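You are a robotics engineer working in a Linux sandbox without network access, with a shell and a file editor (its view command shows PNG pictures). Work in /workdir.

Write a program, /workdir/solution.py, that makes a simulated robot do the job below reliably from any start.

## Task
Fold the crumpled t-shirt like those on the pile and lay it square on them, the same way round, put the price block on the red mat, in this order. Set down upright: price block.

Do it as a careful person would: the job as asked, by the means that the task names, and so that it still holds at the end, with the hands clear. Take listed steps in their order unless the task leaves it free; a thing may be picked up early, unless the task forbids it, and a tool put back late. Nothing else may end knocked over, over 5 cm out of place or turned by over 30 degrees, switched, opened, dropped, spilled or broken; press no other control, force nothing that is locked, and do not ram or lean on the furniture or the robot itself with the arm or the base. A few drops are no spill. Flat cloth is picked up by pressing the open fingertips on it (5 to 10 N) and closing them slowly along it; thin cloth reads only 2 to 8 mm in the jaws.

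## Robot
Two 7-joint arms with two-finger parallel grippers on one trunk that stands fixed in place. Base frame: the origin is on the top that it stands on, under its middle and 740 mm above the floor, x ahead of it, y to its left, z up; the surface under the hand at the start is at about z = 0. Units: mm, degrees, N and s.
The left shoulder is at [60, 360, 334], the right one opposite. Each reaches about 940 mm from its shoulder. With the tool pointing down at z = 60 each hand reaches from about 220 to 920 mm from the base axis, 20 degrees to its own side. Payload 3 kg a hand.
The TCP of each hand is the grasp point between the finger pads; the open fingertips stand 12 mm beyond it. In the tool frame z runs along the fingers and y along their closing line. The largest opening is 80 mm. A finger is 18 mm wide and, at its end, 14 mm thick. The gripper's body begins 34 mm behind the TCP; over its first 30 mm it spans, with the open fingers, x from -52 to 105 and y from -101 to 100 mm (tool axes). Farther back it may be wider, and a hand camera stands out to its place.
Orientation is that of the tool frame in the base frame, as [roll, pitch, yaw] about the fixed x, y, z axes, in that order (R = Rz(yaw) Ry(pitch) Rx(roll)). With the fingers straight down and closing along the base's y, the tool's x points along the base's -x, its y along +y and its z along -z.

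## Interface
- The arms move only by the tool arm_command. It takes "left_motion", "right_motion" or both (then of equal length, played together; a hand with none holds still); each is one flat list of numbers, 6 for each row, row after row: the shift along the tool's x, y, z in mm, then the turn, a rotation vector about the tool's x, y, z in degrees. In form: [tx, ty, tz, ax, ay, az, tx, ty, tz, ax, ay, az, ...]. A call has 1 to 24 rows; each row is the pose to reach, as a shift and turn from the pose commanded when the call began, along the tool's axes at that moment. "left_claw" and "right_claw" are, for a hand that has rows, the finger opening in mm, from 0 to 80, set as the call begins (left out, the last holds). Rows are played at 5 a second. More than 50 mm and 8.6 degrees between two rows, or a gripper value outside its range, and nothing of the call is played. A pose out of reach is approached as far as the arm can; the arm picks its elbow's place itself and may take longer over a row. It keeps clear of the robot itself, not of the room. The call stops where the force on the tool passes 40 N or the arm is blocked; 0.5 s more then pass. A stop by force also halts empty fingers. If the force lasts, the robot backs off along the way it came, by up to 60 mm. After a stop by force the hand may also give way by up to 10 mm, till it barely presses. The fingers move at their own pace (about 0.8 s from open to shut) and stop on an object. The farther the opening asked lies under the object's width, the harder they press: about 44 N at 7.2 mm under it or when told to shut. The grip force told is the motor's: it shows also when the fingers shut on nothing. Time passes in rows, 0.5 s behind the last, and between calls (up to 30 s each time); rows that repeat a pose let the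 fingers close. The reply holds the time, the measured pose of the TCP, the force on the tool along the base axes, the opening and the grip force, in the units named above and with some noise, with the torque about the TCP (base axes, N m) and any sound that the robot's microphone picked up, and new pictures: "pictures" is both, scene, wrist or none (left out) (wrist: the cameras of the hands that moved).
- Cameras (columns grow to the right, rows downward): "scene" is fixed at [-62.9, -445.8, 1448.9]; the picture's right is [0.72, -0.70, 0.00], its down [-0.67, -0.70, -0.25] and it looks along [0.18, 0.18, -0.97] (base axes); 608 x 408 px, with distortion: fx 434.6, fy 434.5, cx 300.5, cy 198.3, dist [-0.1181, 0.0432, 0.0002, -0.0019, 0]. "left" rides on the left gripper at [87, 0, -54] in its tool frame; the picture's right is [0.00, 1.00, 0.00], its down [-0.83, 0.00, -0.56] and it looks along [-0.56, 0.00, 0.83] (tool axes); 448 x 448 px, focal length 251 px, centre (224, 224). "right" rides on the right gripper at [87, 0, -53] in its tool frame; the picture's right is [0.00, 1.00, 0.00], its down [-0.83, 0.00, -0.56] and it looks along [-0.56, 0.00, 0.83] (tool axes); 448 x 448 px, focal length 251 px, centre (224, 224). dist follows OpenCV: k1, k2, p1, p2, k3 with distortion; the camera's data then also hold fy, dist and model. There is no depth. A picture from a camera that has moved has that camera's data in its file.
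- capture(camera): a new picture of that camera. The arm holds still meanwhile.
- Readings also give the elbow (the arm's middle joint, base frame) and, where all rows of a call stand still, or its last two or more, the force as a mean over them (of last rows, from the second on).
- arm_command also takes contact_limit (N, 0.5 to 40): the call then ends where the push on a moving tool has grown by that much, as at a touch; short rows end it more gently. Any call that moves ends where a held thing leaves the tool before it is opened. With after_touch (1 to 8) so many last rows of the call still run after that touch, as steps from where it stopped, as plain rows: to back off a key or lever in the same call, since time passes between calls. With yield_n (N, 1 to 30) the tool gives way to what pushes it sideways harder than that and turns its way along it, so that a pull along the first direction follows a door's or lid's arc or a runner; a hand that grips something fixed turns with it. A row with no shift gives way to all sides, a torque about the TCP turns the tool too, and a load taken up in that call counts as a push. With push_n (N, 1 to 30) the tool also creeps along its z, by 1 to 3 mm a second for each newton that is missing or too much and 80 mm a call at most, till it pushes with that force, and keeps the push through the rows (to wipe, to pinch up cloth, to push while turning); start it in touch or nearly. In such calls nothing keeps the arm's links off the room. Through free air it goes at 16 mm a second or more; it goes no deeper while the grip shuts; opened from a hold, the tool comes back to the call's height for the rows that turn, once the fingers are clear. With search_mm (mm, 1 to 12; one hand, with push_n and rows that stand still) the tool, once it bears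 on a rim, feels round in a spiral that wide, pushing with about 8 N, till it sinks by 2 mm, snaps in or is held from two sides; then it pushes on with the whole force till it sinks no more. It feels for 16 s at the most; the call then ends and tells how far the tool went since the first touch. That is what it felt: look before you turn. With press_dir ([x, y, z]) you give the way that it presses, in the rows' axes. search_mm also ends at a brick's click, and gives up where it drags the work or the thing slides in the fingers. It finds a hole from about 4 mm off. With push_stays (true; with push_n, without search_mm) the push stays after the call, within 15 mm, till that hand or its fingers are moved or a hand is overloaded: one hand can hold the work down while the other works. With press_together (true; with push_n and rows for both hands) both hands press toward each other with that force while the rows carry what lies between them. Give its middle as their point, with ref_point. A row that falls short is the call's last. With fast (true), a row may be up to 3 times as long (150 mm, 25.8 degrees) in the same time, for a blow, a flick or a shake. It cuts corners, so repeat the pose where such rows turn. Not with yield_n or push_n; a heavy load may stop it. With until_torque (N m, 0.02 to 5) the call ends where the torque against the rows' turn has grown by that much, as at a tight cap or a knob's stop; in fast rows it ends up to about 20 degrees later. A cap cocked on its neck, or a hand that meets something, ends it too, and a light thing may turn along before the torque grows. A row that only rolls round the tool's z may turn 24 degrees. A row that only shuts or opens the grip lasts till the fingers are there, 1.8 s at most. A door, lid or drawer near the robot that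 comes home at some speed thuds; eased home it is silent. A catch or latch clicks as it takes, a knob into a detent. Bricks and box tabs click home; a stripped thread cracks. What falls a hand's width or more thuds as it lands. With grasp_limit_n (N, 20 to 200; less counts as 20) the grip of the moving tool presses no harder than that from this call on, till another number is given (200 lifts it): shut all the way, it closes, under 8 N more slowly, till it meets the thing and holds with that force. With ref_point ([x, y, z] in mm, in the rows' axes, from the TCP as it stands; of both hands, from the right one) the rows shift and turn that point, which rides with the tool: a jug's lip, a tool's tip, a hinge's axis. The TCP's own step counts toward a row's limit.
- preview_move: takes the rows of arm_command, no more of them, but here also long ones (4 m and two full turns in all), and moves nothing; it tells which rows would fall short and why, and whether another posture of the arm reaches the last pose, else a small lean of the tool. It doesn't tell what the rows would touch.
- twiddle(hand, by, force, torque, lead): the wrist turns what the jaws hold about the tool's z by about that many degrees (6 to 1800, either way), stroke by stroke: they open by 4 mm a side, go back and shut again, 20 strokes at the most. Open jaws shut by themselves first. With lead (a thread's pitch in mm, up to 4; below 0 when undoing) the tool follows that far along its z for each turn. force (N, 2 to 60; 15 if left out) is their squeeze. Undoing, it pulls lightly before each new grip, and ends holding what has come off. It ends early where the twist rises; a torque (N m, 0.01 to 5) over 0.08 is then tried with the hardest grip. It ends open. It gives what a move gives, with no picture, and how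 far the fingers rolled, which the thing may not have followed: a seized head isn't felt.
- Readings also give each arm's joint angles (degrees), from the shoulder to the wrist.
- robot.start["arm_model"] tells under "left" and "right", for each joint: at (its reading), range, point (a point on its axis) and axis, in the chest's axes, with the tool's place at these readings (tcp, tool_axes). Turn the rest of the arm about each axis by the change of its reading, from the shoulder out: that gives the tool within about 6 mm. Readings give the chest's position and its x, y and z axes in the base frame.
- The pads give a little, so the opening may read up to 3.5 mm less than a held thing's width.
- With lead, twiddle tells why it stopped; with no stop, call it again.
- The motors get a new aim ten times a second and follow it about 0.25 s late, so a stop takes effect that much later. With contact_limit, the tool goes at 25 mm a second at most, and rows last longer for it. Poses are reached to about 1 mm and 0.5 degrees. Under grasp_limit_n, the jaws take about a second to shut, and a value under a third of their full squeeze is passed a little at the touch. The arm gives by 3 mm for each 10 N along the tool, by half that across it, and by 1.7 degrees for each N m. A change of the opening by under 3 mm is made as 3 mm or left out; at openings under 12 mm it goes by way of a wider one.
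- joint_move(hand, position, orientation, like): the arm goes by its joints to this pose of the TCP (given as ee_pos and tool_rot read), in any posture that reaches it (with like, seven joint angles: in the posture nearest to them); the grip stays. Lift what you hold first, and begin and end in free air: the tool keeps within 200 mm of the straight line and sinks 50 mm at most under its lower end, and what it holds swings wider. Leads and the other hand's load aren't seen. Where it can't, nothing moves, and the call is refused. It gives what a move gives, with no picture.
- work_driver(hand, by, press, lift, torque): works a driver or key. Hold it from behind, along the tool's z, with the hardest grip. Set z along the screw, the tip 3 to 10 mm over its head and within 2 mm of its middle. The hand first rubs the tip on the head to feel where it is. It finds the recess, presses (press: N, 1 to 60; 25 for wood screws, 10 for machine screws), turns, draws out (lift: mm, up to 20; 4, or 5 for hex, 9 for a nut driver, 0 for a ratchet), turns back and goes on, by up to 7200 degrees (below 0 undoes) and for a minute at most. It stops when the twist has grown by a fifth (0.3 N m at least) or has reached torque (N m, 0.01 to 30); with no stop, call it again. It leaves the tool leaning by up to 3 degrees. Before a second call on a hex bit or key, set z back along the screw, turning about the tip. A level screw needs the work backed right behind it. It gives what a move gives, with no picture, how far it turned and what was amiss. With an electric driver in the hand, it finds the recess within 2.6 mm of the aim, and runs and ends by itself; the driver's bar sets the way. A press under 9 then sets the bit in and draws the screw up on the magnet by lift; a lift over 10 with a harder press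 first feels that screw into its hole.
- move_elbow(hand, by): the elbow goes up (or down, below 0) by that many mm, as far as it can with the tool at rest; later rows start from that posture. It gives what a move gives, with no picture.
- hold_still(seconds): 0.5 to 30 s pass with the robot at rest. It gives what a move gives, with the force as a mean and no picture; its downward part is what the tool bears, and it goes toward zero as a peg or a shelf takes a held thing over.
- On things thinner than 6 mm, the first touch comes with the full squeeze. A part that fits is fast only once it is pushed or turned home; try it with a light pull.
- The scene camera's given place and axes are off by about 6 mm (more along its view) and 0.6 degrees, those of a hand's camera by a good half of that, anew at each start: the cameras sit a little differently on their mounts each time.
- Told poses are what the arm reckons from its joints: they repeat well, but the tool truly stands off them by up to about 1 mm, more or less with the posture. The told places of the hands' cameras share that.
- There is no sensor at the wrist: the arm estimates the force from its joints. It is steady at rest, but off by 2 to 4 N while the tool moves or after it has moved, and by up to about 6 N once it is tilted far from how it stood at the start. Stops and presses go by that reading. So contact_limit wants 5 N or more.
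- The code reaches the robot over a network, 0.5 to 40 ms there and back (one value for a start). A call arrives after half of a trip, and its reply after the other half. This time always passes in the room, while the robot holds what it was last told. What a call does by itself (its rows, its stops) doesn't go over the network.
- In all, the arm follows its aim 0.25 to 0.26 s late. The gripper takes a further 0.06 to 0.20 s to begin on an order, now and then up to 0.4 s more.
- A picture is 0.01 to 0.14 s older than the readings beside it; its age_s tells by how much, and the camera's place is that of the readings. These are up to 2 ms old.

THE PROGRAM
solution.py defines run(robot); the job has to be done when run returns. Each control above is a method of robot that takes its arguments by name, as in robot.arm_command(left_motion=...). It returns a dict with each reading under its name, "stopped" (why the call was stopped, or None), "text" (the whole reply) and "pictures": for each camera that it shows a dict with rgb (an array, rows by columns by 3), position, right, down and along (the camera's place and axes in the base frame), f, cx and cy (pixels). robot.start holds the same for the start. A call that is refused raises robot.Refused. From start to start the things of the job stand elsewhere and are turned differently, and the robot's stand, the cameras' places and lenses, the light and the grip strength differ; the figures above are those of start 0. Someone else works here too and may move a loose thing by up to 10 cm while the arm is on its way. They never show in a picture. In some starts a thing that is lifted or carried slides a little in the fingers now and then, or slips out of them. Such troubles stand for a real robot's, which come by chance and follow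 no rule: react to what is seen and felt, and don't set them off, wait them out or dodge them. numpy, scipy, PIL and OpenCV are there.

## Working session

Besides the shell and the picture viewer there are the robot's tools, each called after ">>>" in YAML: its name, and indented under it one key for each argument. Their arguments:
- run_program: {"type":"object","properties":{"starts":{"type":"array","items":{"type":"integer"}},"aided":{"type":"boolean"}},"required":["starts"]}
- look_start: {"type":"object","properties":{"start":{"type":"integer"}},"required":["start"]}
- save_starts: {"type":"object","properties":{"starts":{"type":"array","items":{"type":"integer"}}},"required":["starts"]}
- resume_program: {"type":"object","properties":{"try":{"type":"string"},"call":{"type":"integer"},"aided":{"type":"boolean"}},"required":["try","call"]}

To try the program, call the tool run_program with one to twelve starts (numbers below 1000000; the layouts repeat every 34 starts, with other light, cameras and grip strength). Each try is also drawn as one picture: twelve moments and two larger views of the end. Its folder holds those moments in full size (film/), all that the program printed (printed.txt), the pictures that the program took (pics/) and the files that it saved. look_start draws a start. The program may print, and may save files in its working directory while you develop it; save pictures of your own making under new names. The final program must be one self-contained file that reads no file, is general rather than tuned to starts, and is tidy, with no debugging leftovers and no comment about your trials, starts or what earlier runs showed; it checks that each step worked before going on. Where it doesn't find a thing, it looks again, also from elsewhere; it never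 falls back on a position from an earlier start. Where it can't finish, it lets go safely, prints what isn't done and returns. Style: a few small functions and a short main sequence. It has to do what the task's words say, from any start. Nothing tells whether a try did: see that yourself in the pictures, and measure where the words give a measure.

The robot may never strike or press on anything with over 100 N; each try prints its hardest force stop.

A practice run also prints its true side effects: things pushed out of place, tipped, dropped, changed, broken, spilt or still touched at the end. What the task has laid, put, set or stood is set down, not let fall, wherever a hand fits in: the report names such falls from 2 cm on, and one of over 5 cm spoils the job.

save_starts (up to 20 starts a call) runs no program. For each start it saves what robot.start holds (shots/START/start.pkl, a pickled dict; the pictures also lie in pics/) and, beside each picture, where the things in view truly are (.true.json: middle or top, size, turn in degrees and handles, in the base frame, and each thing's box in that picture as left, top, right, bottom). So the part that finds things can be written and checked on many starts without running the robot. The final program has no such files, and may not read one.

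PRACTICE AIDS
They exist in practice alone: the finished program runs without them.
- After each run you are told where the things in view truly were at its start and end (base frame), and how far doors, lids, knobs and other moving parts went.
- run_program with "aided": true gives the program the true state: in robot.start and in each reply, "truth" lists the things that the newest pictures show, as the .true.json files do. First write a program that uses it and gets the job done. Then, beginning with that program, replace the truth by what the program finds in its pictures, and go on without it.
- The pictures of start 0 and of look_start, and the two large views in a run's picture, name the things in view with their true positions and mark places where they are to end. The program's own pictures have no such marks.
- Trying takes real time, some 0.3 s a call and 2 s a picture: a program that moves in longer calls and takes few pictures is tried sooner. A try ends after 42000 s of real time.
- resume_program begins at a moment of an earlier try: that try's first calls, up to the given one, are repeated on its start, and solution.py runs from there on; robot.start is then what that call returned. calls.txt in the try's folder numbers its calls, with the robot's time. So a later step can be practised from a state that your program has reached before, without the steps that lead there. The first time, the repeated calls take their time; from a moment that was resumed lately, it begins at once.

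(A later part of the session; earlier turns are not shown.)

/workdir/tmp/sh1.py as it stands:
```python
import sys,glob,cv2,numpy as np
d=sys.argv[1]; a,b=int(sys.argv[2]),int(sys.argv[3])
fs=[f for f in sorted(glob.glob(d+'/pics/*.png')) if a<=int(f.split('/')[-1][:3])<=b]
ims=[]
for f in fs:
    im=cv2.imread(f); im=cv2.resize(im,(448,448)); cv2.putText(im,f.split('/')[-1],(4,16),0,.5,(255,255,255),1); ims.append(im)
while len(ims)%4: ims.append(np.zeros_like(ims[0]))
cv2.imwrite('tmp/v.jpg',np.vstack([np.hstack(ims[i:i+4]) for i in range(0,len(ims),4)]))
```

>>> run_program:
  starts: [1078,1079,1080,1081,1082,1083,1084,1085,1086,1087,1088,1089]

```text
start 1078: the program ran to its end; ended at 417 s after 224 calls; force stops 0; side effects: none; picture: runs/123_start1078/film.png
truly, at the start (base frame, mm): yellow t-shirt middle [170.0, 127.0, 28.0], its own corners (two of the hem, then the upper outer ends) [[235.0, 119.0, 2.0], [195.0, 201.0, 2.0], [160.0, 223.0, 1.0], [226.0, 52.0, 1.0]], the middle of its top edge [69.0, 133.0, 2.0], 21% lying open; price block middle [386.0, 724.0, 17.0], turned 60.0 degrees; red mat top [375.0, 575.0, 3.0], turned 90.0 degrees; folded yellow t-shirt middle [148.0, 555.0, 31.0], turned 88.0 degrees; folded yellow t-shirt middle [138.0, 554.0, 10.0], turned 86.0 degrees
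truly, at the end (base frame, mm): yellow t-shirt middle [150.0, 568.0, 53.0], its own corners (two of the hem, then the upper outer ends) [[62.0, 542.0, 57.0], [63.0, 602.0, 50.0], [117.0, 556.0, 47.0], [147.0, 596.0, 51.0]], the middle of its top edge [45.0, 560.0, 48.0], 29% lying open; price block middle [378.0, 575.0, 20.0], turned 90.0 degrees; red mat top [375.0, 575.0, 3.0], turned 90.0 degrees
Done.

start 1079: the program ran to its end; ended at 345 s after 192 calls; force stops 1, the hardest at 48 N; side effects: none; picture: runs/123_start1079/film.png
truly, at the start (base frame, mm): yellow t-shirt middle [299.0, -268.0, 28.0], its own corners (two of the hem, then the upper outer ends) [[362.0, -285.0, 2.0], [333.0, -198.0, 2.0], [302.0, -171.0, 1.0], [344.0, -350.0, 1.0]], the middle of its top edge [199.0, -248.0, 2.0], 20% lying open; price block middle [368.0, 365.0, 17.0], turned -135.0 degrees; red mat top [425.0, 225.0, 3.0], turned 90.0 degrees; folded yellow t-shirt middle [210.0, 140.0, 31.0], turned 102.0 degrees; folded yellow t-shirt middle [200.0, 128.0, 10.0], turned 99.0 degrees
truly, at the end (base frame, mm): yellow t-shirt middle [231.0, 140.0, 57.0], its own corners (two of the hem, then the upper outer ends) [[139.0, 129.0, 51.0], [148.0, 172.0, 53.0], [247.0, 127.0, 48.0], [225.0, 79.0, 54.0]], the middle of its top edge [123.0, 157.0, 45.0], 25% lying open; price block middle [423.0, 231.0, 20.0], turned -150.0 degrees; red mat top [425.0, 225.0, 3.0], turned 90.0 degrees
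Done.

start 1080: the program ran to its end; ended at 325 s after 182 calls; force stops 0; side effects: none; picture: runs/123_start1080/film.png
truly, at the start (base frame, mm): yellow t-shirt middle [209.0, -124.0, 28.0], its own corners (two of the hem, then the upper outer ends) [[144.0, -123.0, 2.0], [195.0, -199.0, 2.0], [231.0, -218.0, 1.0], [145.0, -56.0, 1.0]], the middle of its top edge [311.0, -117.0, 2.0], 20% lying open; price block middle [78.0, -752.0, 17.0], turned -153.0 degrees; red mat top [25.0, -575.0, 3.0], turned -90.0 degrees; folded yellow t-shirt middle [242.0, -518.0, 31.0], turned -87.0 degrees; folded yellow t-shirt middle [253.0, -512.0, 10.0], turned -89.0 degrees
truly, at the end (base frame, mm): yellow t-shirt middle [239.0, -523.0, 54.0], its own corners (two of the hem, then the upper outer ends) [[322.0, -493.0, 51.0], [318.0, -532.0, 52.0], [246.0, -528.0, 46.0], [242.0, -499.0, 58.0]], the middle of its top edge [347.0, -515.0, 42.0], 28% lying open; price block middle [25.0, -573.0, 20.0], turned -120.0 degrees; red mat top [25.0, -575.0, 3.0], turned -90.0 degrees
Done.

start 1081: the program ran to its end; ended at 459 s after 255 calls; force stops 0; side effects: none; picture: runs/123_start1081/film.png
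truly, at the start (base frame, mm): yellow t-shirt middle [168.0, 60.0, 28.0], its own corners (two of the hem, then the upper outer ends) [[224.0, 27.0, 2.0], [218.0, 119.0, 2.0], [195.0, 152.0, 1.0], [190.0, -31.0, 1.0]], the middle of its top edge [76.0, 104.0, 2.0], 21% lying open; price block middle [345.0, 818.0, 17.0], turned -127.0 degrees; red mat top [325.0, 575.0, 3.0], turned 90.0 degrees; folded yellow t-shirt middle [127.0, 640.0, 31.0], turned 101.0 degrees; folded yellow t-shirt middle [116.0, 628.0, 10.0], turned 99.0 degrees
truly, at the end (base frame, mm): yellow t-shirt middle [123.0, 661.0, 51.0], its own corners (two of the hem, then the upper outer ends) [[51.0, 629.0, 55.0], [69.0, 740.0, 46.0], [75.0, 720.0, 50.0], [91.0, 600.0, 51.0]], the middle of its top edge [10.0, 619.0, 51.0], 34% lying open; price block middle [324.0, 574.0, 20.0], turned -90.0 degrees; red mat top [325.0, 575.0, 3.0], turned 90.0 degrees
Done.

start 1082: the program ran to its end; ended at 401 s after 223 calls; force stops 0; side effects: none; picture: runs/123_start1082/film.png
truly, at the start (base frame, mm): yellow t-shirt middle [185.0, 102.0, 28.0], its own corners (two of the hem, then the upper outer ends) [[250.0, 96.0, 2.0], [205.0, 176.0, 2.0], [171.0, 197.0, 1.0], [243.0, 29.0, 1.0]], the middle of its top edge [83.0, 104.0, 2.0], 20% lying open; price block middle [408.0, 815.0, 17.0], turned 102.0 degrees; red mat top [375.0, 575.0, 3.0], turned 90.0 degrees; folded yellow t-shirt middle [171.0, 565.0, 31.0], turned 66.0 degrees; folded yellow t-shirt middle [161.0, 560.0, 10.0], turned 64.0 degrees
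truly, at the end (base frame, mm): yellow t-shirt middle [170.0, 565.0, 54.0], its own corners (two of the hem, then the upper outer ends) [[83.0, 590.0, 51.0], [106.0, 626.0, 50.0], [171.0, 607.0, 52.0], [144.0, 505.0, 52.0]], the middle of its top edge [71.0, 603.0, 52.0], 27% lying open; price block middle [377.0, 572.0, 20.0], turned 90.0 degrees; red mat top [375.0, 575.0, 3.0], turned 90.0 degrees
Done.

start 1083: the program ran to its end; ended at 315 s after 179 calls; force stops 0; side effects: none; picture: runs/123_start1083/film.png
truly, at the start (base frame, mm): yellow t-shirt middle [221.0, -32.0, 28.0], its own corners (two of the hem, then the upper outer ends) [[156.0, -32.0, 2.0], [208.0, -108.0, 2.0], [245.0, -126.0, 1.0], [156.0, 35.0, 1.0]], the middle of its top edge [323.0, -23.0, 2.0], 21% lying open; price block middle [65.0, -742.0, 17.0], turned 76.0 degrees; red mat top [25.0, -575.0, 3.0], turned -90.0 degrees; folded yellow t-shirt middle [283.0, -537.0, 31.0], turned -69.0 degrees; folded yellow t-shirt middle [291.0, -528.0, 10.0], turned -72.0 degrees
truly, at the end (base frame, mm): yellow t-shirt middle [268.0, -533.0, 54.0], its own corners (two of the hem, then the upper outer ends) [[345.0, -468.0, 51.0], [357.0, -513.0, 51.0], [280.0, -499.0, 50.0], [234.0, -498.0, 50.0]], the middle of its top edge [371.0, -490.0, 45.0], 28% lying open; price block middle [26.0, -575.0, 20.0], turned 90.0 degrees; red mat top [25.0, -575.0, 3.0], turned -90.0 degrees
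Done.

start 1084: the program ran to its end; ended at 316 s after 182 calls; force stops 0; side effects: none; picture: runs/123_start1084/film.png
truly, at the start (base frame, mm): yellow t-shirt middle [211.0, -80.0, 28.0], its own corners (two of the hem, then the upper outer ends) [[154.0, -47.0, 2.0], [162.0, -139.0, 2.0], [185.0, -172.0, 1.0], [188.0, 11.0, 1.0]], the middle of its top edge [303.0, -123.0, 2.0], 20% lying open; price block middle [139.0, -735.0, 17.0], turned 119.0 degrees; red mat top [25.0, -575.0, 3.0], turned -90.0 degrees; folded yellow t-shirt middle [276.0, -559.0, 31.0], turned -82.0 degrees; folded yellow t-shirt middle [287.0, -549.0, 10.0], turned -84.0 degrees
truly, at the end (base frame, mm): yellow t-shirt middle [260.0, -551.0, 54.0], its own corners (two of the hem, then the upper outer ends) [[349.0, -502.0, 51.0], [359.0, -556.0, 51.0], [250.0, -550.0, 46.0], [246.0, -465.0, 54.0]], the middle of its top edge [363.0, -531.0, 50.0], 27% lying open; price block middle [25.0, -575.0, 20.0], turned 75.0 degrees; red mat top [25.0, -575.0, 3.0], turned -90.0 degrees
Done.

start 1085: the program ran to its end; ended at 416 s after 226 calls; force stops 0; side effects: none; picture: runs/123_start1085/film.png
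truly, at the start (base frame, mm): yellow t-shirt middle [182.0, 112.0, 28.0], its own corners (two of the hem, then the upper outer ends) [[242.0, 85.0, 2.0], [226.0, 176.0, 2.0], [199.0, 207.0, 1.0], [215.0, 24.0, 1.0]], the middle of its top edge [86.0, 145.0, 2.0], 20% lying open; price block middle [352.0, 732.0, 17.0], turned -16.0 degrees; red mat top [375.0, 575.0, 3.0], turned 90.0 degrees
truly, at the end (base frame, mm): yellow t-shirt middle [71.0, 588.0, 53.0], its own corners (two of the hem, then the upper outer ends) [[-17.0, 531.0, 52.0], [-23.0, 612.0, 53.0], [64.0, 659.0, 51.0], [87.0, 518.0, 51.0]], the middle of its top edge [-28.0, 550.0, 51.0], 27% lying open; price block middle [376.0, 574.0, 20.0], turned -90.0 degrees; red mat top [375.0, 575.0, 3.0], turned 90.0 degrees
Done.

start 1086: the program ran to its end; ended at 422 s after 224 calls; force stops 0; side effects: none; picture: runs/123_start1086/film.png
truly, at the start (base frame, mm): yellow t-shirt middle [263.0, 155.0, 28.0], its own corners (two of the hem, then the upper outer ends) [[328.0, 156.0, 2.0], [276.0, 231.0, 2.0], [239.0, 248.0, 1.0], [328.0, 89.0, 1.0]], the middle of its top edge [161.0, 146.0, 2.0], 20% lying open; price block middle [401.0, 729.0, 17.0], turned 59.0 degrees; red mat top [375.0, 575.0, 3.0], turned 90.0 degrees; folded yellow t-shirt middle [186.0, 603.0, 31.0], turned 112.0 degrees; folded yellow t-shirt middle [179.0, 595.0, 10.0], turned 110.0 degrees
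truly, at the end (base frame, mm): yellow t-shirt middle [196.0, 603.0, 57.0], its own corners (two of the hem, then the upper outer ends) [[113.0, 549.0, 53.0], [114.0, 585.0, 56.0], [202.0, 618.0, 47.0], [207.0, 565.0, 61.0]], the middle of its top edge [95.0, 566.0, 49.0], 24% lying open; price block middle [376.0, 575.0, 20.0], turned 91.0 degrees; red mat top [375.0, 575.0, 3.0], turned 90.0 degrees
Done.

start 1087: the program ran to its end; ended at 333 s after 182 calls; force stops 0; side effects: none; picture: runs/123_start1087/film.png
truly, at the start (base frame, mm): yellow t-shirt middle [303.0, 66.0, 28.0], its own corners (two of the hem, then the upper outer ends) [[358.0, 30.0, 2.0], [357.0, 122.0, 2.0], [336.0, 157.0, 1.0], [320.0, -26.0, 1.0]], the middle of its top edge [214.0, 116.0, 2.0], 20% lying open; price block middle [331.0, 747.0, 17.0], turned 28.0 degrees; red mat top [425.0, 525.0, 3.0], turned 90.0 degrees; folded yellow t-shirt middle [204.0, 548.0, 31.0], turned 111.0 degrees; folded yellow t-shirt middle [196.0, 540.0, 10.0], turned 109.0 degrees
truly, at the end (base frame, mm): yellow t-shirt middle [224.0, 554.0, 56.0], its own corners (two of the hem, then the upper outer ends) [[150.0, 494.0, 51.0], [136.0, 542.0, 56.0], [208.0, 515.0, 50.0], [262.0, 504.0, 51.0]], the middle of its top edge [127.0, 504.0, 43.0], 26% lying open; price block middle [426.0, 523.0, 20.0], turned -45.0 degrees; red mat top [425.0, 525.0, 3.0], turned 90.0 degrees
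Done.

start 1088: the program ran to its end; ended at 329 s after 183 calls; force stops 0; side effects: none; picture: runs/123_start1088/film.png
truly, at the start (base frame, mm): yellow t-shirt middle [201.0, -65.0, 28.0], its own corners (two of the hem, then the upper outer ends) [[136.0, -63.0, 2.0], [184.0, -141.0, 2.0], [220.0, -160.0, 1.0], [139.0, 4.0, 1.0]], the middle of its top edge [303.0, -62.0, 2.0], 20% lying open; price block middle [71.0, -716.0, 17.0], turned -60.0 degrees; red mat top [25.0, -575.0, 3.0], turned -90.0 degrees; folded yellow t-shirt middle [302.0, -500.0, 31.0], turned -87.0 degrees
truly, at the end (base frame, mm): yellow t-shirt middle [293.0, -485.0, 55.0], its own corners (two of the hem, then the upper outer ends) [[380.0, -428.0, 51.0], [382.0, -472.0, 58.0], [295.0, -503.0, 51.0], [290.0, -422.0, 50.0]], the middle of its top edge [399.0, -493.0, 55.0], 27% lying open; price block middle [24.0, -576.0, 20.0], turned -90.0 degrees; red mat top [25.0, -575.0, 3.0], turned -90.0 degrees
Done.

start 1089: the program ran to its end; ended at 321 s after 181 calls; force stops 0; side effects: none; picture: runs/123_start1089/film.png
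truly, at the start (base frame, mm): yellow t-shirt middle [180.0, -62.0, 28.0], its own corners (two of the hem, then the upper outer ends) [[119.0, -39.0, 2.0], [141.0, -129.0, 2.0], [169.0, -158.0, 1.0], [143.0, 23.0, 1.0]], the middle of its top edge [278.0, -90.0, 2.0], 20% lying open; price block middle [25.0, -738.0, 17.0], turned -172.0 degrees; red mat top [25.0, -575.0, 3.0], turned -90.0 degrees
truly, at the end (base frame, mm): yellow t-shirt middle [280.0, -504.0, 54.0], its own corners (two of the hem, then the upper outer ends) [[342.0, -432.0, 51.0], [363.0, -478.0, 52.0], [326.0, -555.0, 54.0], [278.0, -504.0, 60.0]], the middle of its top edge [368.0, -438.0, 50.0], 28% lying open; price block middle [25.0, -574.0, 20.0], turned -90.0 degrees; red mat top [25.0, -575.0, 3.0], turned -90.0 degrees
Done.
```

```bash
cd /workdir; cmp solution.py tmp/final_122.py && echo clean; grep -n "log(\|Spy\|V\[" solution.py | cut -c1-150; python3 tmp/pk4.py 123 | tail -12; python3 tmp/peep.py 123 | tail -12; python3 tmp/prn.py 123 | tail -12; python3 tmp/end.py 123 | tail -12; cp tmp/v.jpg tmp/v_end123.jpg
```

```text
clean
430:    light = np.log(5 + cv2.GaussianBlur(picture['rgb'].astype(np.float32).mean(axis=2), None, 0.8))
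487:        greys = [np.log(1 + picture['rgb'][:, :, :2].mean(axis=2, dtype=np.float32)) for picture in self.pictures[:2]]
507:    steps = norm(np.median(np.diff(np.log(cv2.GaussianBlur(plan.rgb, None, 1) + 0.02), axis=0), axis=1), axis=1)
123_start1078 L24 pull 97 pushed None mid [  4. -12.] turn 1 size [213. 196.] pk [227. 198.] 79
123_start1079 L25 pull -97 pushed 0 mid [ 2. -3.] turn -4 size [216. 190.] pk [218. 186.] 0
123_start1080 L26 pull -152 pushed None mid [ 4. -7.] turn 1 size [215. 188.] pk [224. 189.] -1
123_start1081 L27 pull 81 pushed None mid [  5. -11.] turn -3 size [227. 217.] pk [253. 199.] 70
123_start1082 L28 pull 148 pushed None mid [-11.  10.] turn -2 size [219. 187.] pk [223. 183.] -0
123_start1083 L29 pull -152 pushed None mid [-4.  7.] turn 4 size [217. 194.] pk [216. 193.] 1
123_start1084 L30 pull -147 pushed None mid [-7.  8.] turn 3 size [213. 190.] pk [215. 192.] -0
123_start1085 L31 pull 101 pushed None mid [3. 5.] turn 1 size [209. 187.] pk [219. 194.] 91
123_start1086 L32 pull -92 pushed -3 mid [ 1. -0.] turn -1 size [208. 180.] pk [216. 177.] 0
123_start1087 L33 pull -87 pushed -5 mid [-12.   3.] turn 4 size [213. 184.] pk [221. 178.] -3
123_start1088 L0 pull -132 pushed -4 mid [-2.  6.] turn 5 size [212. 192.] pk [217. 180.] -0
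123_start1089 L1 pull -152 pushed None mid [-3.  1.] turn 1 size [211. 191.] pk [220. 193.] -1
123_start1078 pile [224. 184.] packet [227. 198.] stack [220. 202.] sticks out [[2, 1], [2, 3]]
123_start1079 pile [252. 196.] packet [218. 186.] stack [229. 192.] sticks out [[1, 3], [1, 3]]
123_start1080 pile [223. 184.] packet [222. 189.] stack [228. 191.] sticks out [[2, 1], [2, 2]]
123_start1081 pile [228. 189.] packet [254. 198.] stack [238. 223.] sticks out [[2, 2], [1, 3]]
123_start1082 pile [243. 216.] packet [224. 183.] stack [236. 202.] sticks out [[2, 1], [4, 8]]
123_start1083 pile [223. 184.] packet [217. 193.] stack [223. 195.] sticks out [[1, 1], [1, 2]]
123_start1084 pile [225. 185.] packet [214. 191.] stack [218. 189.] sticks out [[2, 1], [2, 1]]
123_start1085 pile [226. 187.] packet [219. 195.] stack [226. 195.] sticks out [[1, 2], [1, 3]]
123_start1086 pile [225. 185.] packet [216. 178.] stack [214. 182.] sticks out [[2, 3], [1, 3]]
123_start1087 pile [225. 184.] packet [220. 179.] stack [228. 194.] sticks out [[1, 3], [5, 2]]
123_start1088 pile [222. 184.] packet [219. 180.] stack [214. 201.] sticks out [[2, 1], [2, 3]]
123_start1089 pile [226. 186.] packet [221. 193.] stack [221. 195.] sticks out [[3, 1], [6, 3]]
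1078 L24 pile 1948 t-2 ratio 1.19..1.30 t [-3]
1079 L25 pile 2112 t0 ratio 1.16..1.55 t [-4]
1080 L26 pile 2044 t-3 ratio 1.47..1.47 t [0]
1081 L27 pile 1976 t-1 ratio 0.91..1.30 t [-7]
1082 L28 pile 2136 t-1 ratio 0.91..1.93 t [-1]
1083 L29 pile 2152 t-1 ratio 1.09..1.36 t [3]
1084 L30 pile 2248 t-1 ratio 1.19..1.19 t [-7]
1085 L31 pile 2352 t-1 ratio 0.90..1.14 t [2]
1086 L32 pile 1920 t-2 ratio 0.78..1.23 t [0]
1087 L33 pile 2244 t-2 ratio 1.03..1.24 t [2]
1088 L0 pile 2120 t-2 ratio 1.26..1.35 t [-3]
1089 L1 pile 2192 t-1 ratio 1.22..1.23 t [0]
123_start1078 whole 220x202 edges [ 11 -16  -6  -8] Done.
123_start1079 whole 229x191 edges [ 8 -4 -4 -2] Done.
123_start1080 whole 227x191 edges [11 -7 -4 -7] Done.
123_start1081 whole 237x223 edges [  6 -26   4   2] Done.
123_start1082 whole 235x202 edges [ -6  11 -16  10] Done.
123_start1083 whole 222x195 edges [  2   5 -10  10] Done.
123_start1084 whole 217x188 edges [  1   8 -15   8] Done.
123_start1085 whole 226x194 edges [12  6 -7  5] Done.
123_start1086 whole 214x181 edges [ 11   4 -10  -5] Done.
123_start1087 whole 228x193 edges [ -4   6 -20   1] Done.
123_start1088 whole 214x200 edges [  8   6 -10   8] Done.
123_start1089 whole 220x195 edges [  5   1 -13   3] Done.
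```

View /workdir/tmp/v_end123.jpg

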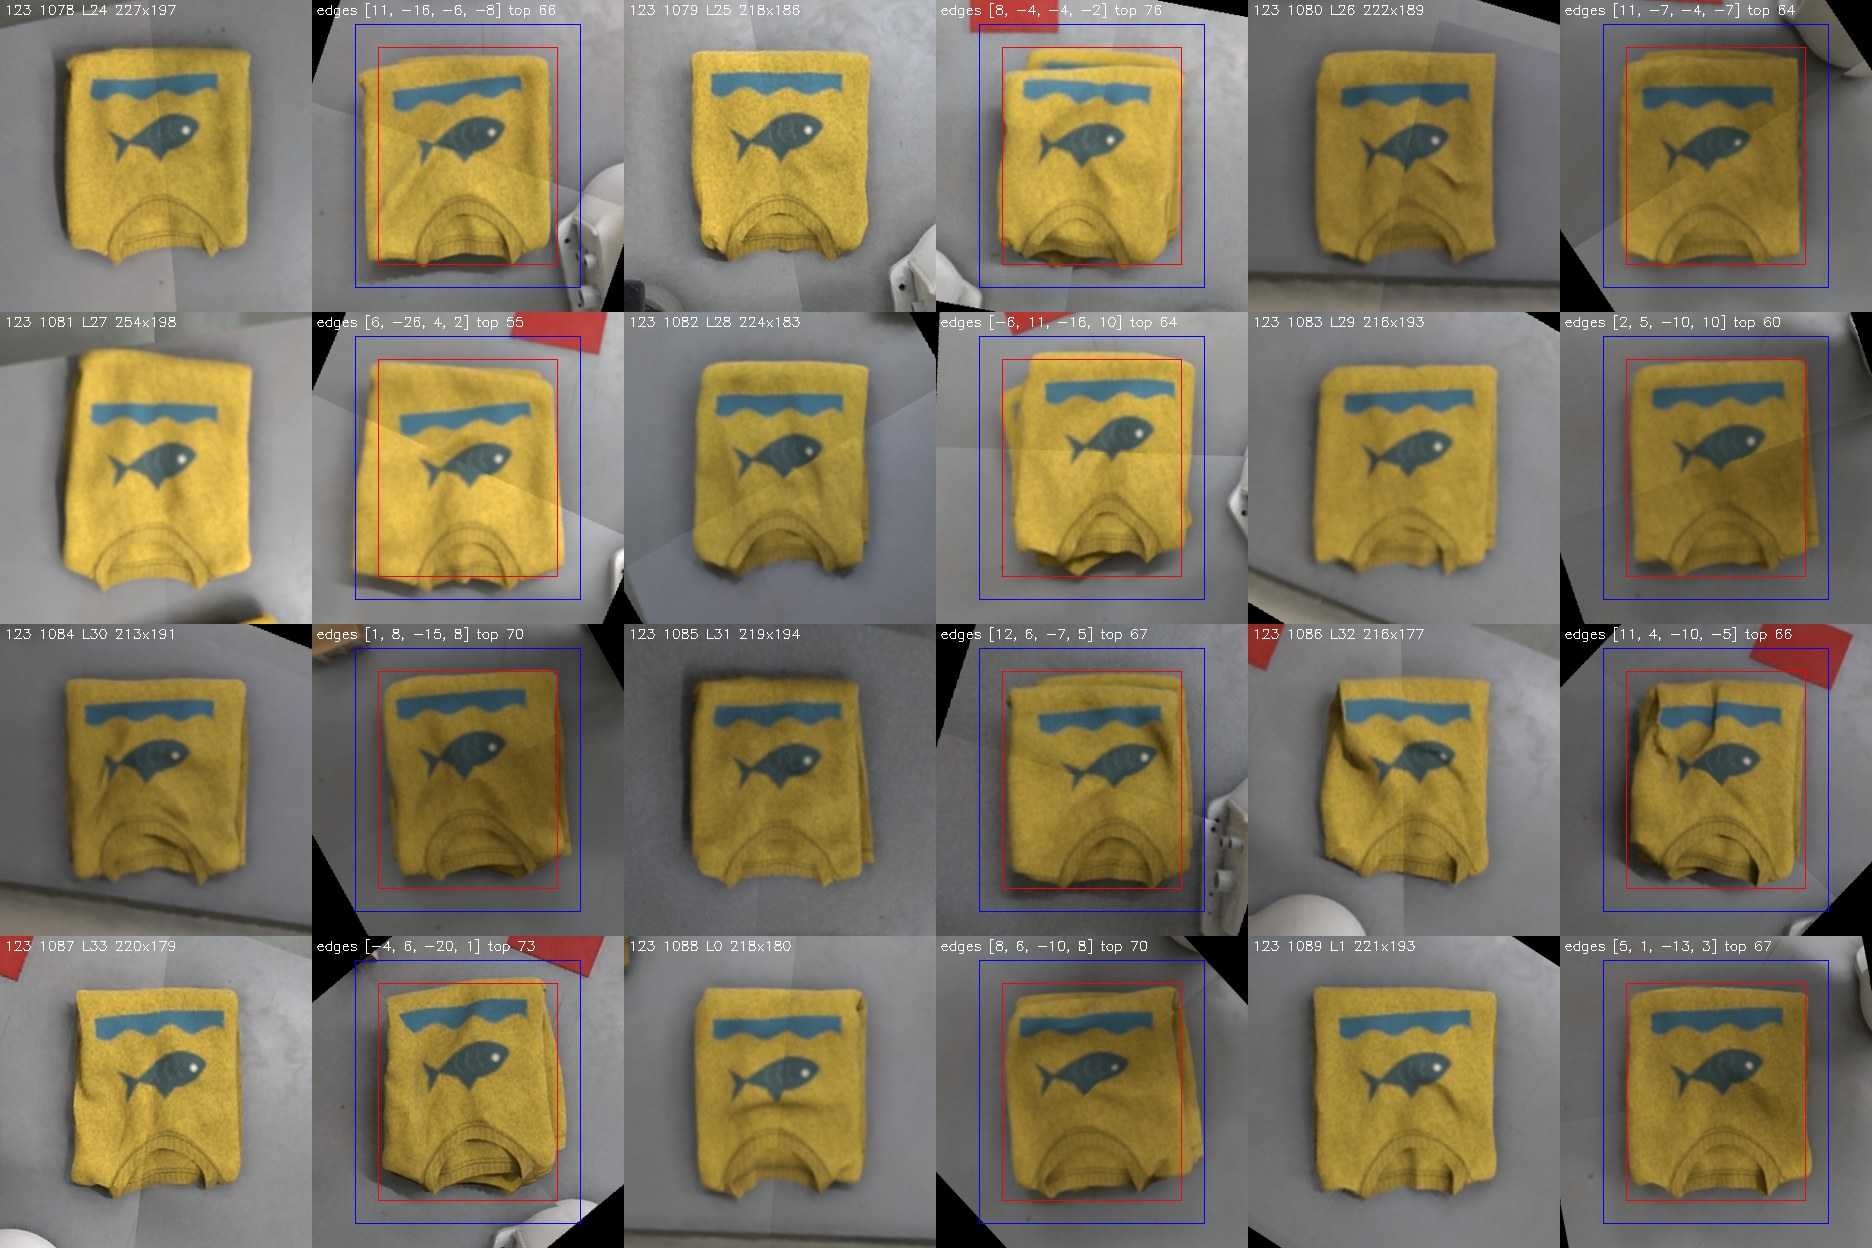

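>>> run_program:
  starts: [1090,1091,1092,1093,1094,1095,1096,1097,1098,1099,1100,1101]

```text
start 1090: the program ran to its end; ended at 414 s after 226 calls; force stops 0; side effects: none; picture: runs/124_start1090/film.png
truly, at the start (base frame, mm): yellow t-shirt middle [143.0, 95.0, 28.0], its own corners (two of the hem, then the upper outer ends) [[208.0, 103.0, 2.0], [148.0, 172.0, 2.0], [109.0, 186.0, 1.0], [215.0, 36.0, 1.0]], the middle of its top edge [43.0, 75.0, 2.0], 21% lying open; price block middle [381.0, 768.0, 17.0], turned 27.0 degrees; red mat top [375.0, 575.0, 3.0], turned 90.0 degrees; folded yellow t-shirt middle [60.0, 572.0, 31.0], turned 77.0 degrees; folded yellow t-shirt middle [51.0, 573.0, 10.0], turned 74.0 degrees
truly, at the end (base frame, mm): yellow t-shirt middle [65.0, 575.0, 53.0], its own corners (two of the hem, then the upper outer ends) [[-26.0, 557.0, 52.0], [-19.0, 628.0, 52.0], [64.0, 581.0, 46.0], [44.0, 558.0, 54.0]], the middle of its top edge [-43.0, 604.0, 43.0], 28% lying open; price block middle [375.0, 574.0, 20.0], turned 90.0 degrees; red mat top [375.0, 575.0, 3.0], turned 90.0 degrees
Done.

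start 1091: the program ran to its end; ended at 359 s after 211 calls; force stops 0; side effects: none; picture: runs/124_start1091/film.png
truly, at the start (base frame, mm): yellow t-shirt middle [166.0, -113.0, 28.0], its own corners (two of the hem, then the upper outer ends) [[109.0, -80.0, 2.0], [114.0, -171.0, 2.0], [137.0, -206.0, 1.0], [145.0, -22.0, 1.0]], the middle of its top edge [256.0, -159.0, 2.0], 20% lying open; price block middle [132.0, -719.0, 17.0], turned -151.0 degrees; red mat top [25.0, -575.0, 3.0], turned -90.0 degrees; folded yellow t-shirt middle [318.0, -515.0, 31.0], turned -109.0 degrees
truly, at the end (base frame, mm): yellow t-shirt middle [305.0, -515.0, 56.0], its own corners (two of the hem, then the upper outer ends) [[387.0, -515.0, 51.0], [372.0, -554.0, 51.0], [320.0, -484.0, 50.0], [315.0, -535.0, 53.0]], the middle of its top edge [405.0, -558.0, 43.0], 27% lying open; price block middle [25.0, -575.0, 20.0], turned -90.0 degrees; red mat top [25.0, -575.0, 3.0], turned -90.0 degrees
Done.

start 1092: the program ran to its end; ended at 354 s after 206 calls; force stops 0; side effects: none; picture: runs/124_start1092/film.png
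truly, at the start (base frame, mm): yellow t-shirt middle [188.0, -71.0, 28.0], its own corners (two of the hem, then the upper outer ends) [[123.0, -59.0, 2.0], [161.0, -143.0, 2.0], [194.0, -167.0, 1.0], [136.0, 7.0, 1.0]], the middle of its top edge [289.0, -81.0, 2.0], 20% lying open; price block middle [10.0, -755.0, 17.0], turned 105.0 degrees; red mat top [25.0, -575.0, 3.0], turned -90.0 degrees; folded yellow t-shirt middle [250.0, -614.0, 31.0], turned -68.0 degrees; folded yellow t-shirt middle [258.0, -606.0, 10.0], turned -71.0 degrees
truly, at the end (base frame, mm): yellow t-shirt middle [247.0, -614.0, 55.0], its own corners (two of the hem, then the upper outer ends) [[328.0, -567.0, 52.0], [337.0, -613.0, 52.0], [247.0, -620.0, 47.0], [221.0, -536.0, 49.0]], the middle of its top edge [356.0, -585.0, 44.0], 27% lying open; price block middle [24.0, -589.0, 20.0], turned 60.0 degrees; red mat top [25.0, -575.0, 3.0], turned -90.0 degrees
Done.

start 1093: the program ran to its end; ended at 349 s after 200 calls; force stops 0; side effects: none; picture: runs/124_start1093/film.png
truly, at the start (base frame, mm): yellow t-shirt middle [196.0, 23.0, 28.0], its own corners (two of the hem, then the upper outer ends) [[261.0, 25.0, 2.0], [208.0, 99.0, 2.0], [171.0, 116.0, 1.0], [262.0, -42.0, 1.0]], the middle of its top edge [94.0, 13.0, 2.0], 20% lying open; price block middle [390.0, 743.0, 17.0], turned -70.0 degrees; red mat top [375.0, 575.0, 3.0], turned 90.0 degrees
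truly, at the end (base frame, mm): yellow t-shirt middle [171.0, 607.0, 55.0], its own corners (two of the hem, then the upper outer ends) [[116.0, 536.0, 50.0], [79.0, 618.0, 55.0], [177.0, 594.0, 53.0], [161.0, 607.0, 61.0]], the middle of its top edge [65.0, 565.0, 43.0], 28% lying open; price block middle [375.0, 573.0, 20.0], turned -90.0 degrees; red mat top [375.0, 575.0, 3.0], turned 90.0 degrees
Done.

start 1094: the program ran to its end; ended at 355 s after 202 calls; force stops 0; side effects: none; picture: runs/124_start1094/film.png
truly, at the start (base frame, mm): yellow t-shirt middle [210.0, -62.0, 28.0], its own corners (two of the hem, then the upper outer ends) [[150.0, -35.0, 2.0], [165.0, -126.0, 2.0], [191.0, -157.0, 1.0], [179.0, 26.0, 1.0]], the middle of its top edge [305.0, -98.0, 2.0], 21% lying open; price block middle [93.0, -698.0, 17.0], turned -29.0 degrees; red mat top [25.0, -575.0, 3.0], turned -90.0 degrees; folded yellow t-shirt middle [248.0, -493.0, 31.0], turned -85.0 degrees; folded yellow t-shirt middle [253.0, -481.0, 10.0], turned -88.0 degrees
truly, at the end (base frame, mm): yellow t-shirt middle [249.0, -493.0, 53.0], its own corners (two of the hem, then the upper outer ends) [[328.0, -455.0, 51.0], [336.0, -522.0, 51.0], [273.0, -471.0, 47.0], [245.0, -383.0, 42.0]], the middle of its top edge [363.0, -497.0, 39.0], 30% lying open; price block middle [24.0, -589.0, 20.0], turned -90.0 degrees; red mat top [25.0, -575.0, 3.0], turned -90.0 degrees
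Done.

start 1095: the program ran to its end; ended at 411 s after 223 calls; force stops 0; side effects: none; picture: runs/124_start1095/film.png
truly, at the start (base frame, mm): yellow t-shirt middle [161.0, 88.0, 28.0], its own corners (two of the hem, then the upper outer ends) [[226.0, 78.0, 2.0], [187.0, 161.0, 2.0], [154.0, 184.0, 1.0], [215.0, 12.0, 1.0]], the middle of its top edge [60.0, 97.0, 2.0], 20% lying open; price block middle [374.0, 684.0, 17.0], turned -89.0 degrees; red mat top [375.0, 575.0, 3.0], turned 90.0 degrees
truly, at the end (base frame, mm): yellow t-shirt middle [146.0, 573.0, 54.0], its own corners (two of the hem, then the upper outer ends) [[41.0, 568.0, 51.0], [67.0, 625.0, 50.0], [154.0, 598.0, 47.0], [137.0, 506.0, 55.0]], the middle of its top edge [46.0, 602.0, 49.0], 27% lying open; price block middle [376.0, 575.0, 20.0], turned -89.0 degrees; red mat top [375.0, 575.0, 3.0], turned 90.0 degrees
Done.

start 1096: the program ran to its end; ended at 325 s after 182 calls; force stops 0; side effects: none; picture: runs/124_start1096/film.png
truly, at the start (base frame, mm): yellow t-shirt middle [238.0, -102.0, 28.0], its own corners (two of the hem, then the upper outer ends) [[173.0, -90.0, 2.0], [210.0, -174.0, 2.0], [243.0, -198.0, 1.0], [186.0, -24.0, 1.0]], the middle of its top edge [339.0, -113.0, 2.0], 20% lying open; price block middle [-21.0, -793.0, 17.0], turned -71.0 degrees; red mat top [25.0, -575.0, 3.0], turned -90.0 degrees; folded yellow t-shirt middle [279.0, -558.0, 31.0], turned -70.0 degrees; folded yellow t-shirt middle [287.0, -549.0, 10.0], turned -72.0 degrees
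truly, at the end (base frame, mm): yellow t-shirt middle [267.0, -556.0, 54.0], its own corners (two of the hem, then the upper outer ends) [[341.0, -502.0, 54.0], [361.0, -560.0, 50.0], [265.0, -565.0, 49.0], [248.0, -502.0, 55.0]], the middle of its top edge [373.0, -521.0, 43.0], 28% lying open; price block middle [25.0, -574.0, 20.0], turned -90.0 degrees; red mat top [25.0, -575.0, 3.0], turned -90.0 degrees
Done.

start 1097: the program ran to its end; ended at 189 s after 109 calls; force stops 0; side effects: none; picture: runs/124_start1097/film.png
truly, at the start (base frame, mm): yellow t-shirt middle [288.0, -385.0, 28.0], its own corners (two of the hem, then the upper outer ends) [[343.0, -421.0, 2.0], [342.0, -329.0, 2.0], [321.0, -294.0, 1.0], [306.0, -477.0, 1.0]], the middle of its top edge [199.0, -336.0, 2.0], 21% lying open; price block middle [453.0, 296.0, 17.0], turned 5.0 degrees; red mat top [425.0, 125.0, 3.0], turned 90.0 degrees; folded yellow t-shirt middle [229.0, 92.0, 31.0], turned 68.0 degrees; folded yellow t-shirt middle [220.0, 88.0, 10.0], turned 65.0 degrees
truly, at the end (base frame, mm): yellow t-shirt middle [399.0, -11.0, 13.0], its own corners (two of the hem, then the upper outer ends) [[321.0, -166.0, 30.0], [268.0, 121.0, 61.0], [479.0, 144.0, 1.0], [477.0, -178.0, 1.0]], the middle of its top edge [534.0, -6.0, -52.0], 67% lying open; price block middle [453.0, 296.0, 17.0], turned 5.0 degrees; red mat top [425.0, 125.0, 3.0], turned 90.0 degrees
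Stopped, because the step "lay flat" does not come out right. Not done: fold the shirt and lay it square on the pile; put the price block on the red mat.

start 1098: the program ran to its end; ended at 387 s after 211 calls; force stops 0; side effects: none; picture: runs/124_start1098/film.png
truly, at the start (base frame, mm): yellow t-shirt middle [282.0, -309.0, 28.0], its own corners (two of the hem, then the upper outer ends) [[341.0, -338.0, 2.0], [328.0, -247.0, 2.0], [303.0, -215.0, 1.0], [310.0, -398.0, 1.0]], the middle of its top edge [188.0, -271.0, 2.0], 21% lying open; price block middle [416.0, 347.0, 17.0], turned -55.0 degrees; red mat top [425.0, 225.0, 3.0], turned 90.0 degrees; folded yellow t-shirt middle [250.0, 130.0, 31.0], turned 79.0 degrees; folded yellow t-shirt middle [240.0, 132.0, 10.0], turned 76.0 degrees
truly, at the end (base frame, mm): yellow t-shirt middle [255.0, 123.0, 56.0], its own corners (two of the hem, then the upper outer ends) [[155.0, 118.0, 50.0], [183.0, 154.0, 51.0], [265.0, 134.0, 47.0], [258.0, 54.0, 56.0]], the middle of its top edge [156.0, 160.0, 43.0], 26% lying open; price block middle [425.0, 238.0, 20.0], turned -120.0 degrees; red mat top [425.0, 225.0, 3.0], turned 90.0 degrees
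Done.

start 1099: the program ran to its end; ended at 318 s after 181 calls; force stops 0; side effects: none; picture: runs/124_start1099/film.png
truly, at the start (base frame, mm): yellow t-shirt middle [213.0, -135.0, 28.0], its own corners (two of the hem, then the upper outer ends) [[155.0, -106.0, 2.0], [166.0, -197.0, 2.0], [191.0, -229.0, 1.0], [185.0, -46.0, 1.0]], the middle of its top edge [307.0, -174.0, 2.0], 21% lying open; price block middle [44.0, -687.0, 17.0], turned 74.0 degrees; red mat top [25.0, -575.0, 3.0], turned -90.0 degrees; folded yellow t-shirt middle [266.0, -504.0, 31.0], turned -85.0 degrees
truly, at the end (base frame, mm): yellow t-shirt middle [247.0, -496.0, 55.0], its own corners (two of the hem, then the upper outer ends) [[333.0, -451.0, 51.0], [330.0, -486.0, 51.0], [251.0, -547.0, 50.0], [236.0, -447.0, 57.0]], the middle of its top edge [354.0, -482.0, 45.0], 27% lying open; price block middle [23.0, -575.0, 20.0], turned 90.0 degrees; red mat top [25.0, -575.0, 3.0], turned -90.0 degrees
Done.

start 1100: the program ran to its end; ended at 346 s after 187 calls; force stops 0; side effects: none; picture: runs/124_start1100/film.png
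truly, at the start (base frame, mm): yellow t-shirt middle [315.0, -203.0, 28.0], its own corners (two of the hem, then the upper outer ends) [[366.0, -245.0, 2.0], [375.0, -153.0, 2.0], [358.0, -116.0, 1.0], [322.0, -296.0, 1.0]], the middle of its top edge [232.0, -144.0, 2.0], 20% lying open; price block middle [436.0, 358.0, 17.0], turned -60.0 degrees; red mat top [425.0, 225.0, 3.0], turned 90.0 degrees; folded yellow t-shirt middle [273.0, 151.0, 31.0], turned 83.0 degrees; folded yellow t-shirt middle [263.0, 155.0, 10.0], turned 80.0 degrees
truly, at the end (base frame, mm): yellow t-shirt middle [270.0, 135.0, 56.0], its own corners (two of the hem, then the upper outer ends) [[181.0, 127.0, 51.0], [193.0, 175.0, 50.0], [267.0, 127.0, 52.0], [269.0, 56.0, 51.0]], the middle of its top edge [163.0, 162.0, 43.0], 27% lying open; price block middle [425.0, 238.0, 20.0], turned -90.0 degrees; red mat top [425.0, 225.0, 3.0], turned 90.0 degrees
Done.

start 1101: the program ran to its end; ended at 319 s after 182 calls; force stops 0; side effects: none; picture: runs/124_start1101/film.png
truly, at the start (base frame, mm): yellow t-shirt middle [249.0, -111.0, 28.0], its own corners (two of the hem, then the upper outer ends) [[190.0, -83.0, 2.0], [204.0, -174.0, 2.0], [229.0, -206.0, 1.0], [219.0, -23.0, 1.0]], the middle of its top edge [344.0, -148.0, 2.0], 20% lying open; price block middle [45.0, -767.0, 17.0], turned 48.0 degrees; red mat top [25.0, -575.0, 3.0], turned -90.0 degrees; folded yellow t-shirt middle [333.0, -551.0, 31.0], turned -60.0 degrees; folded yellow t-shirt middle [339.0, -546.0, 10.0], turned -63.0 degrees
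truly, at the end (base frame, mm): yellow t-shirt middle [324.0, -548.0, 54.0], its own corners (two of the hem, then the upper outer ends) [[391.0, -486.0, 52.0], [423.0, -539.0, 52.0], [310.0, -545.0, 46.0], [307.0, -493.0, 56.0]], the middle of its top edge [425.0, -504.0, 46.0], 28% lying open; price block middle [24.0, -574.0, 20.0], turned 89.0 degrees; red mat top [25.0, -575.0, 3.0], turned -90.0 degrees
Done.
```

```bash
cd /workdir; cmp solution.py tmp/final_122.py && echo clean; python3 tmp/peep.py 124 | tail -12; python3 tmp/prn.py 124 | tail -12; python3 tmp/end.py 124 | tail -12; cp tmp/v.jpg tmp/v_end124.jpg; python3 tmp/sh1.py runs/124_start1097 30 999; cp tmp/v.jpg tmp/v_1097.jpg
```

```text
clean
124_start1090 pile [226. 204.] packet [225. 204.] stack [226. 201.] sticks out [[1, 2], [2, 1]]
124_start1091 pile [223. 183.] packet [219. 188.] stack [213. 197.] sticks out [[2, 2], [3, 5]]
124_start1092 pile [225. 185.] packet [218. 191.] stack [226. 194.] sticks out [[3, 1], [2, 1]]
124_start1093 pile [227. 187.] packet [230. 195.] stack [225. 198.] sticks out [[1, 2], [2, 3]]
124_start1094 pile [224. 192.] packet [229. 194.] stack [241. 217.] sticks out [[4, 2], [14, 3]]
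124_start1095 pile [227. 188.] packet [217. 188.] stack [222. 187.] sticks out [[5, 1], [1, 2]]
124_start1096 pile [225. 186.] packet [220. 191.] stack [226. 191.] sticks out [[3, 1], [3, 1]]
124_start1098 pile [225. 184.] packet [224. 186.] stack [214. 192.] sticks out [[2, 1], [2, 1]]
124_start1099 pile [223. 183.] packet [217. 185.] stack [226. 190.] sticks out [[2, 1], [2, 1]]
124_start1100 pile [226. 184.] packet [227. 187.] stack [218. 198.] sticks out [[2, 1], [3, 1]]
124_start1101 pile [225. 186.] packet [220. 185.] stack [224. 192.] sticks out [[2, 1], [2, 2]]
1090 L2 pile 2480 t0 ratio 0.83..1.08 t [-2]
1091 L3 pile 2288 t-1 ratio 1.18..1.24 t [-2]
1092 L4 pile 2164 t0 ratio 1.31..1.43 t [3]
1093 L5 pile 2116 t-2 ratio 1.11..1.26 t [2]
1094 L6 pile 2212 t-5 ratio 1.08..1.22 t [-10]
1095 L7 pile 2180 t-2 ratio 1.09..1.25 t [-1]
1096 L8 pile 2192 t-2 ratio 1.18..1.50 t [4]
runs/124_start1097 ValueError('min() iterable argument is empty')
1098 L10 pile 2132 t-1 ratio 1.08..1.44 t [-12]
1099 L11 pile 2220 t-1 ratio 1.39..1.39 t [-11]
1100 L12 pile 2080 t-3 ratio 1.07..1.37 t [-3]
1101 L13 pile 2280 t-1 ratio 1.12..1.30 t [1]
124_start1090 whole 225x201 edges [ 4 -7 -8  1] Done.
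124_start1091 whole 213x197 edges [  8  -6 -14  -3] Done.
124_start1092 whole 226x193 edges [ 9 -8 -5 -3] Done.
124_start1093 whole 225x197 edges [-2 -3 -8 -2] Done.
124_start1094 whole 241x217 edges [ 16 -15   5   5] Done.
124_start1095 whole 222x187 edges [13 -3 -5 -9] Done.
124_start1096 whole 226x191 edges [ 4  4 -8  2] Done.
runs/124_start1097 -- IndexError('list index out of range')
124_start1098 whole 214x192 edges [14  1 -8 -2] Done.
124_start1099 whole 225x189 edges [ -4   8 -12   5] Done.
124_start1100 whole 217x197 edges [11  1 -9  4] Done.
124_start1101 whole 224x192 edges [ 7  4 -6  4] Done.
```

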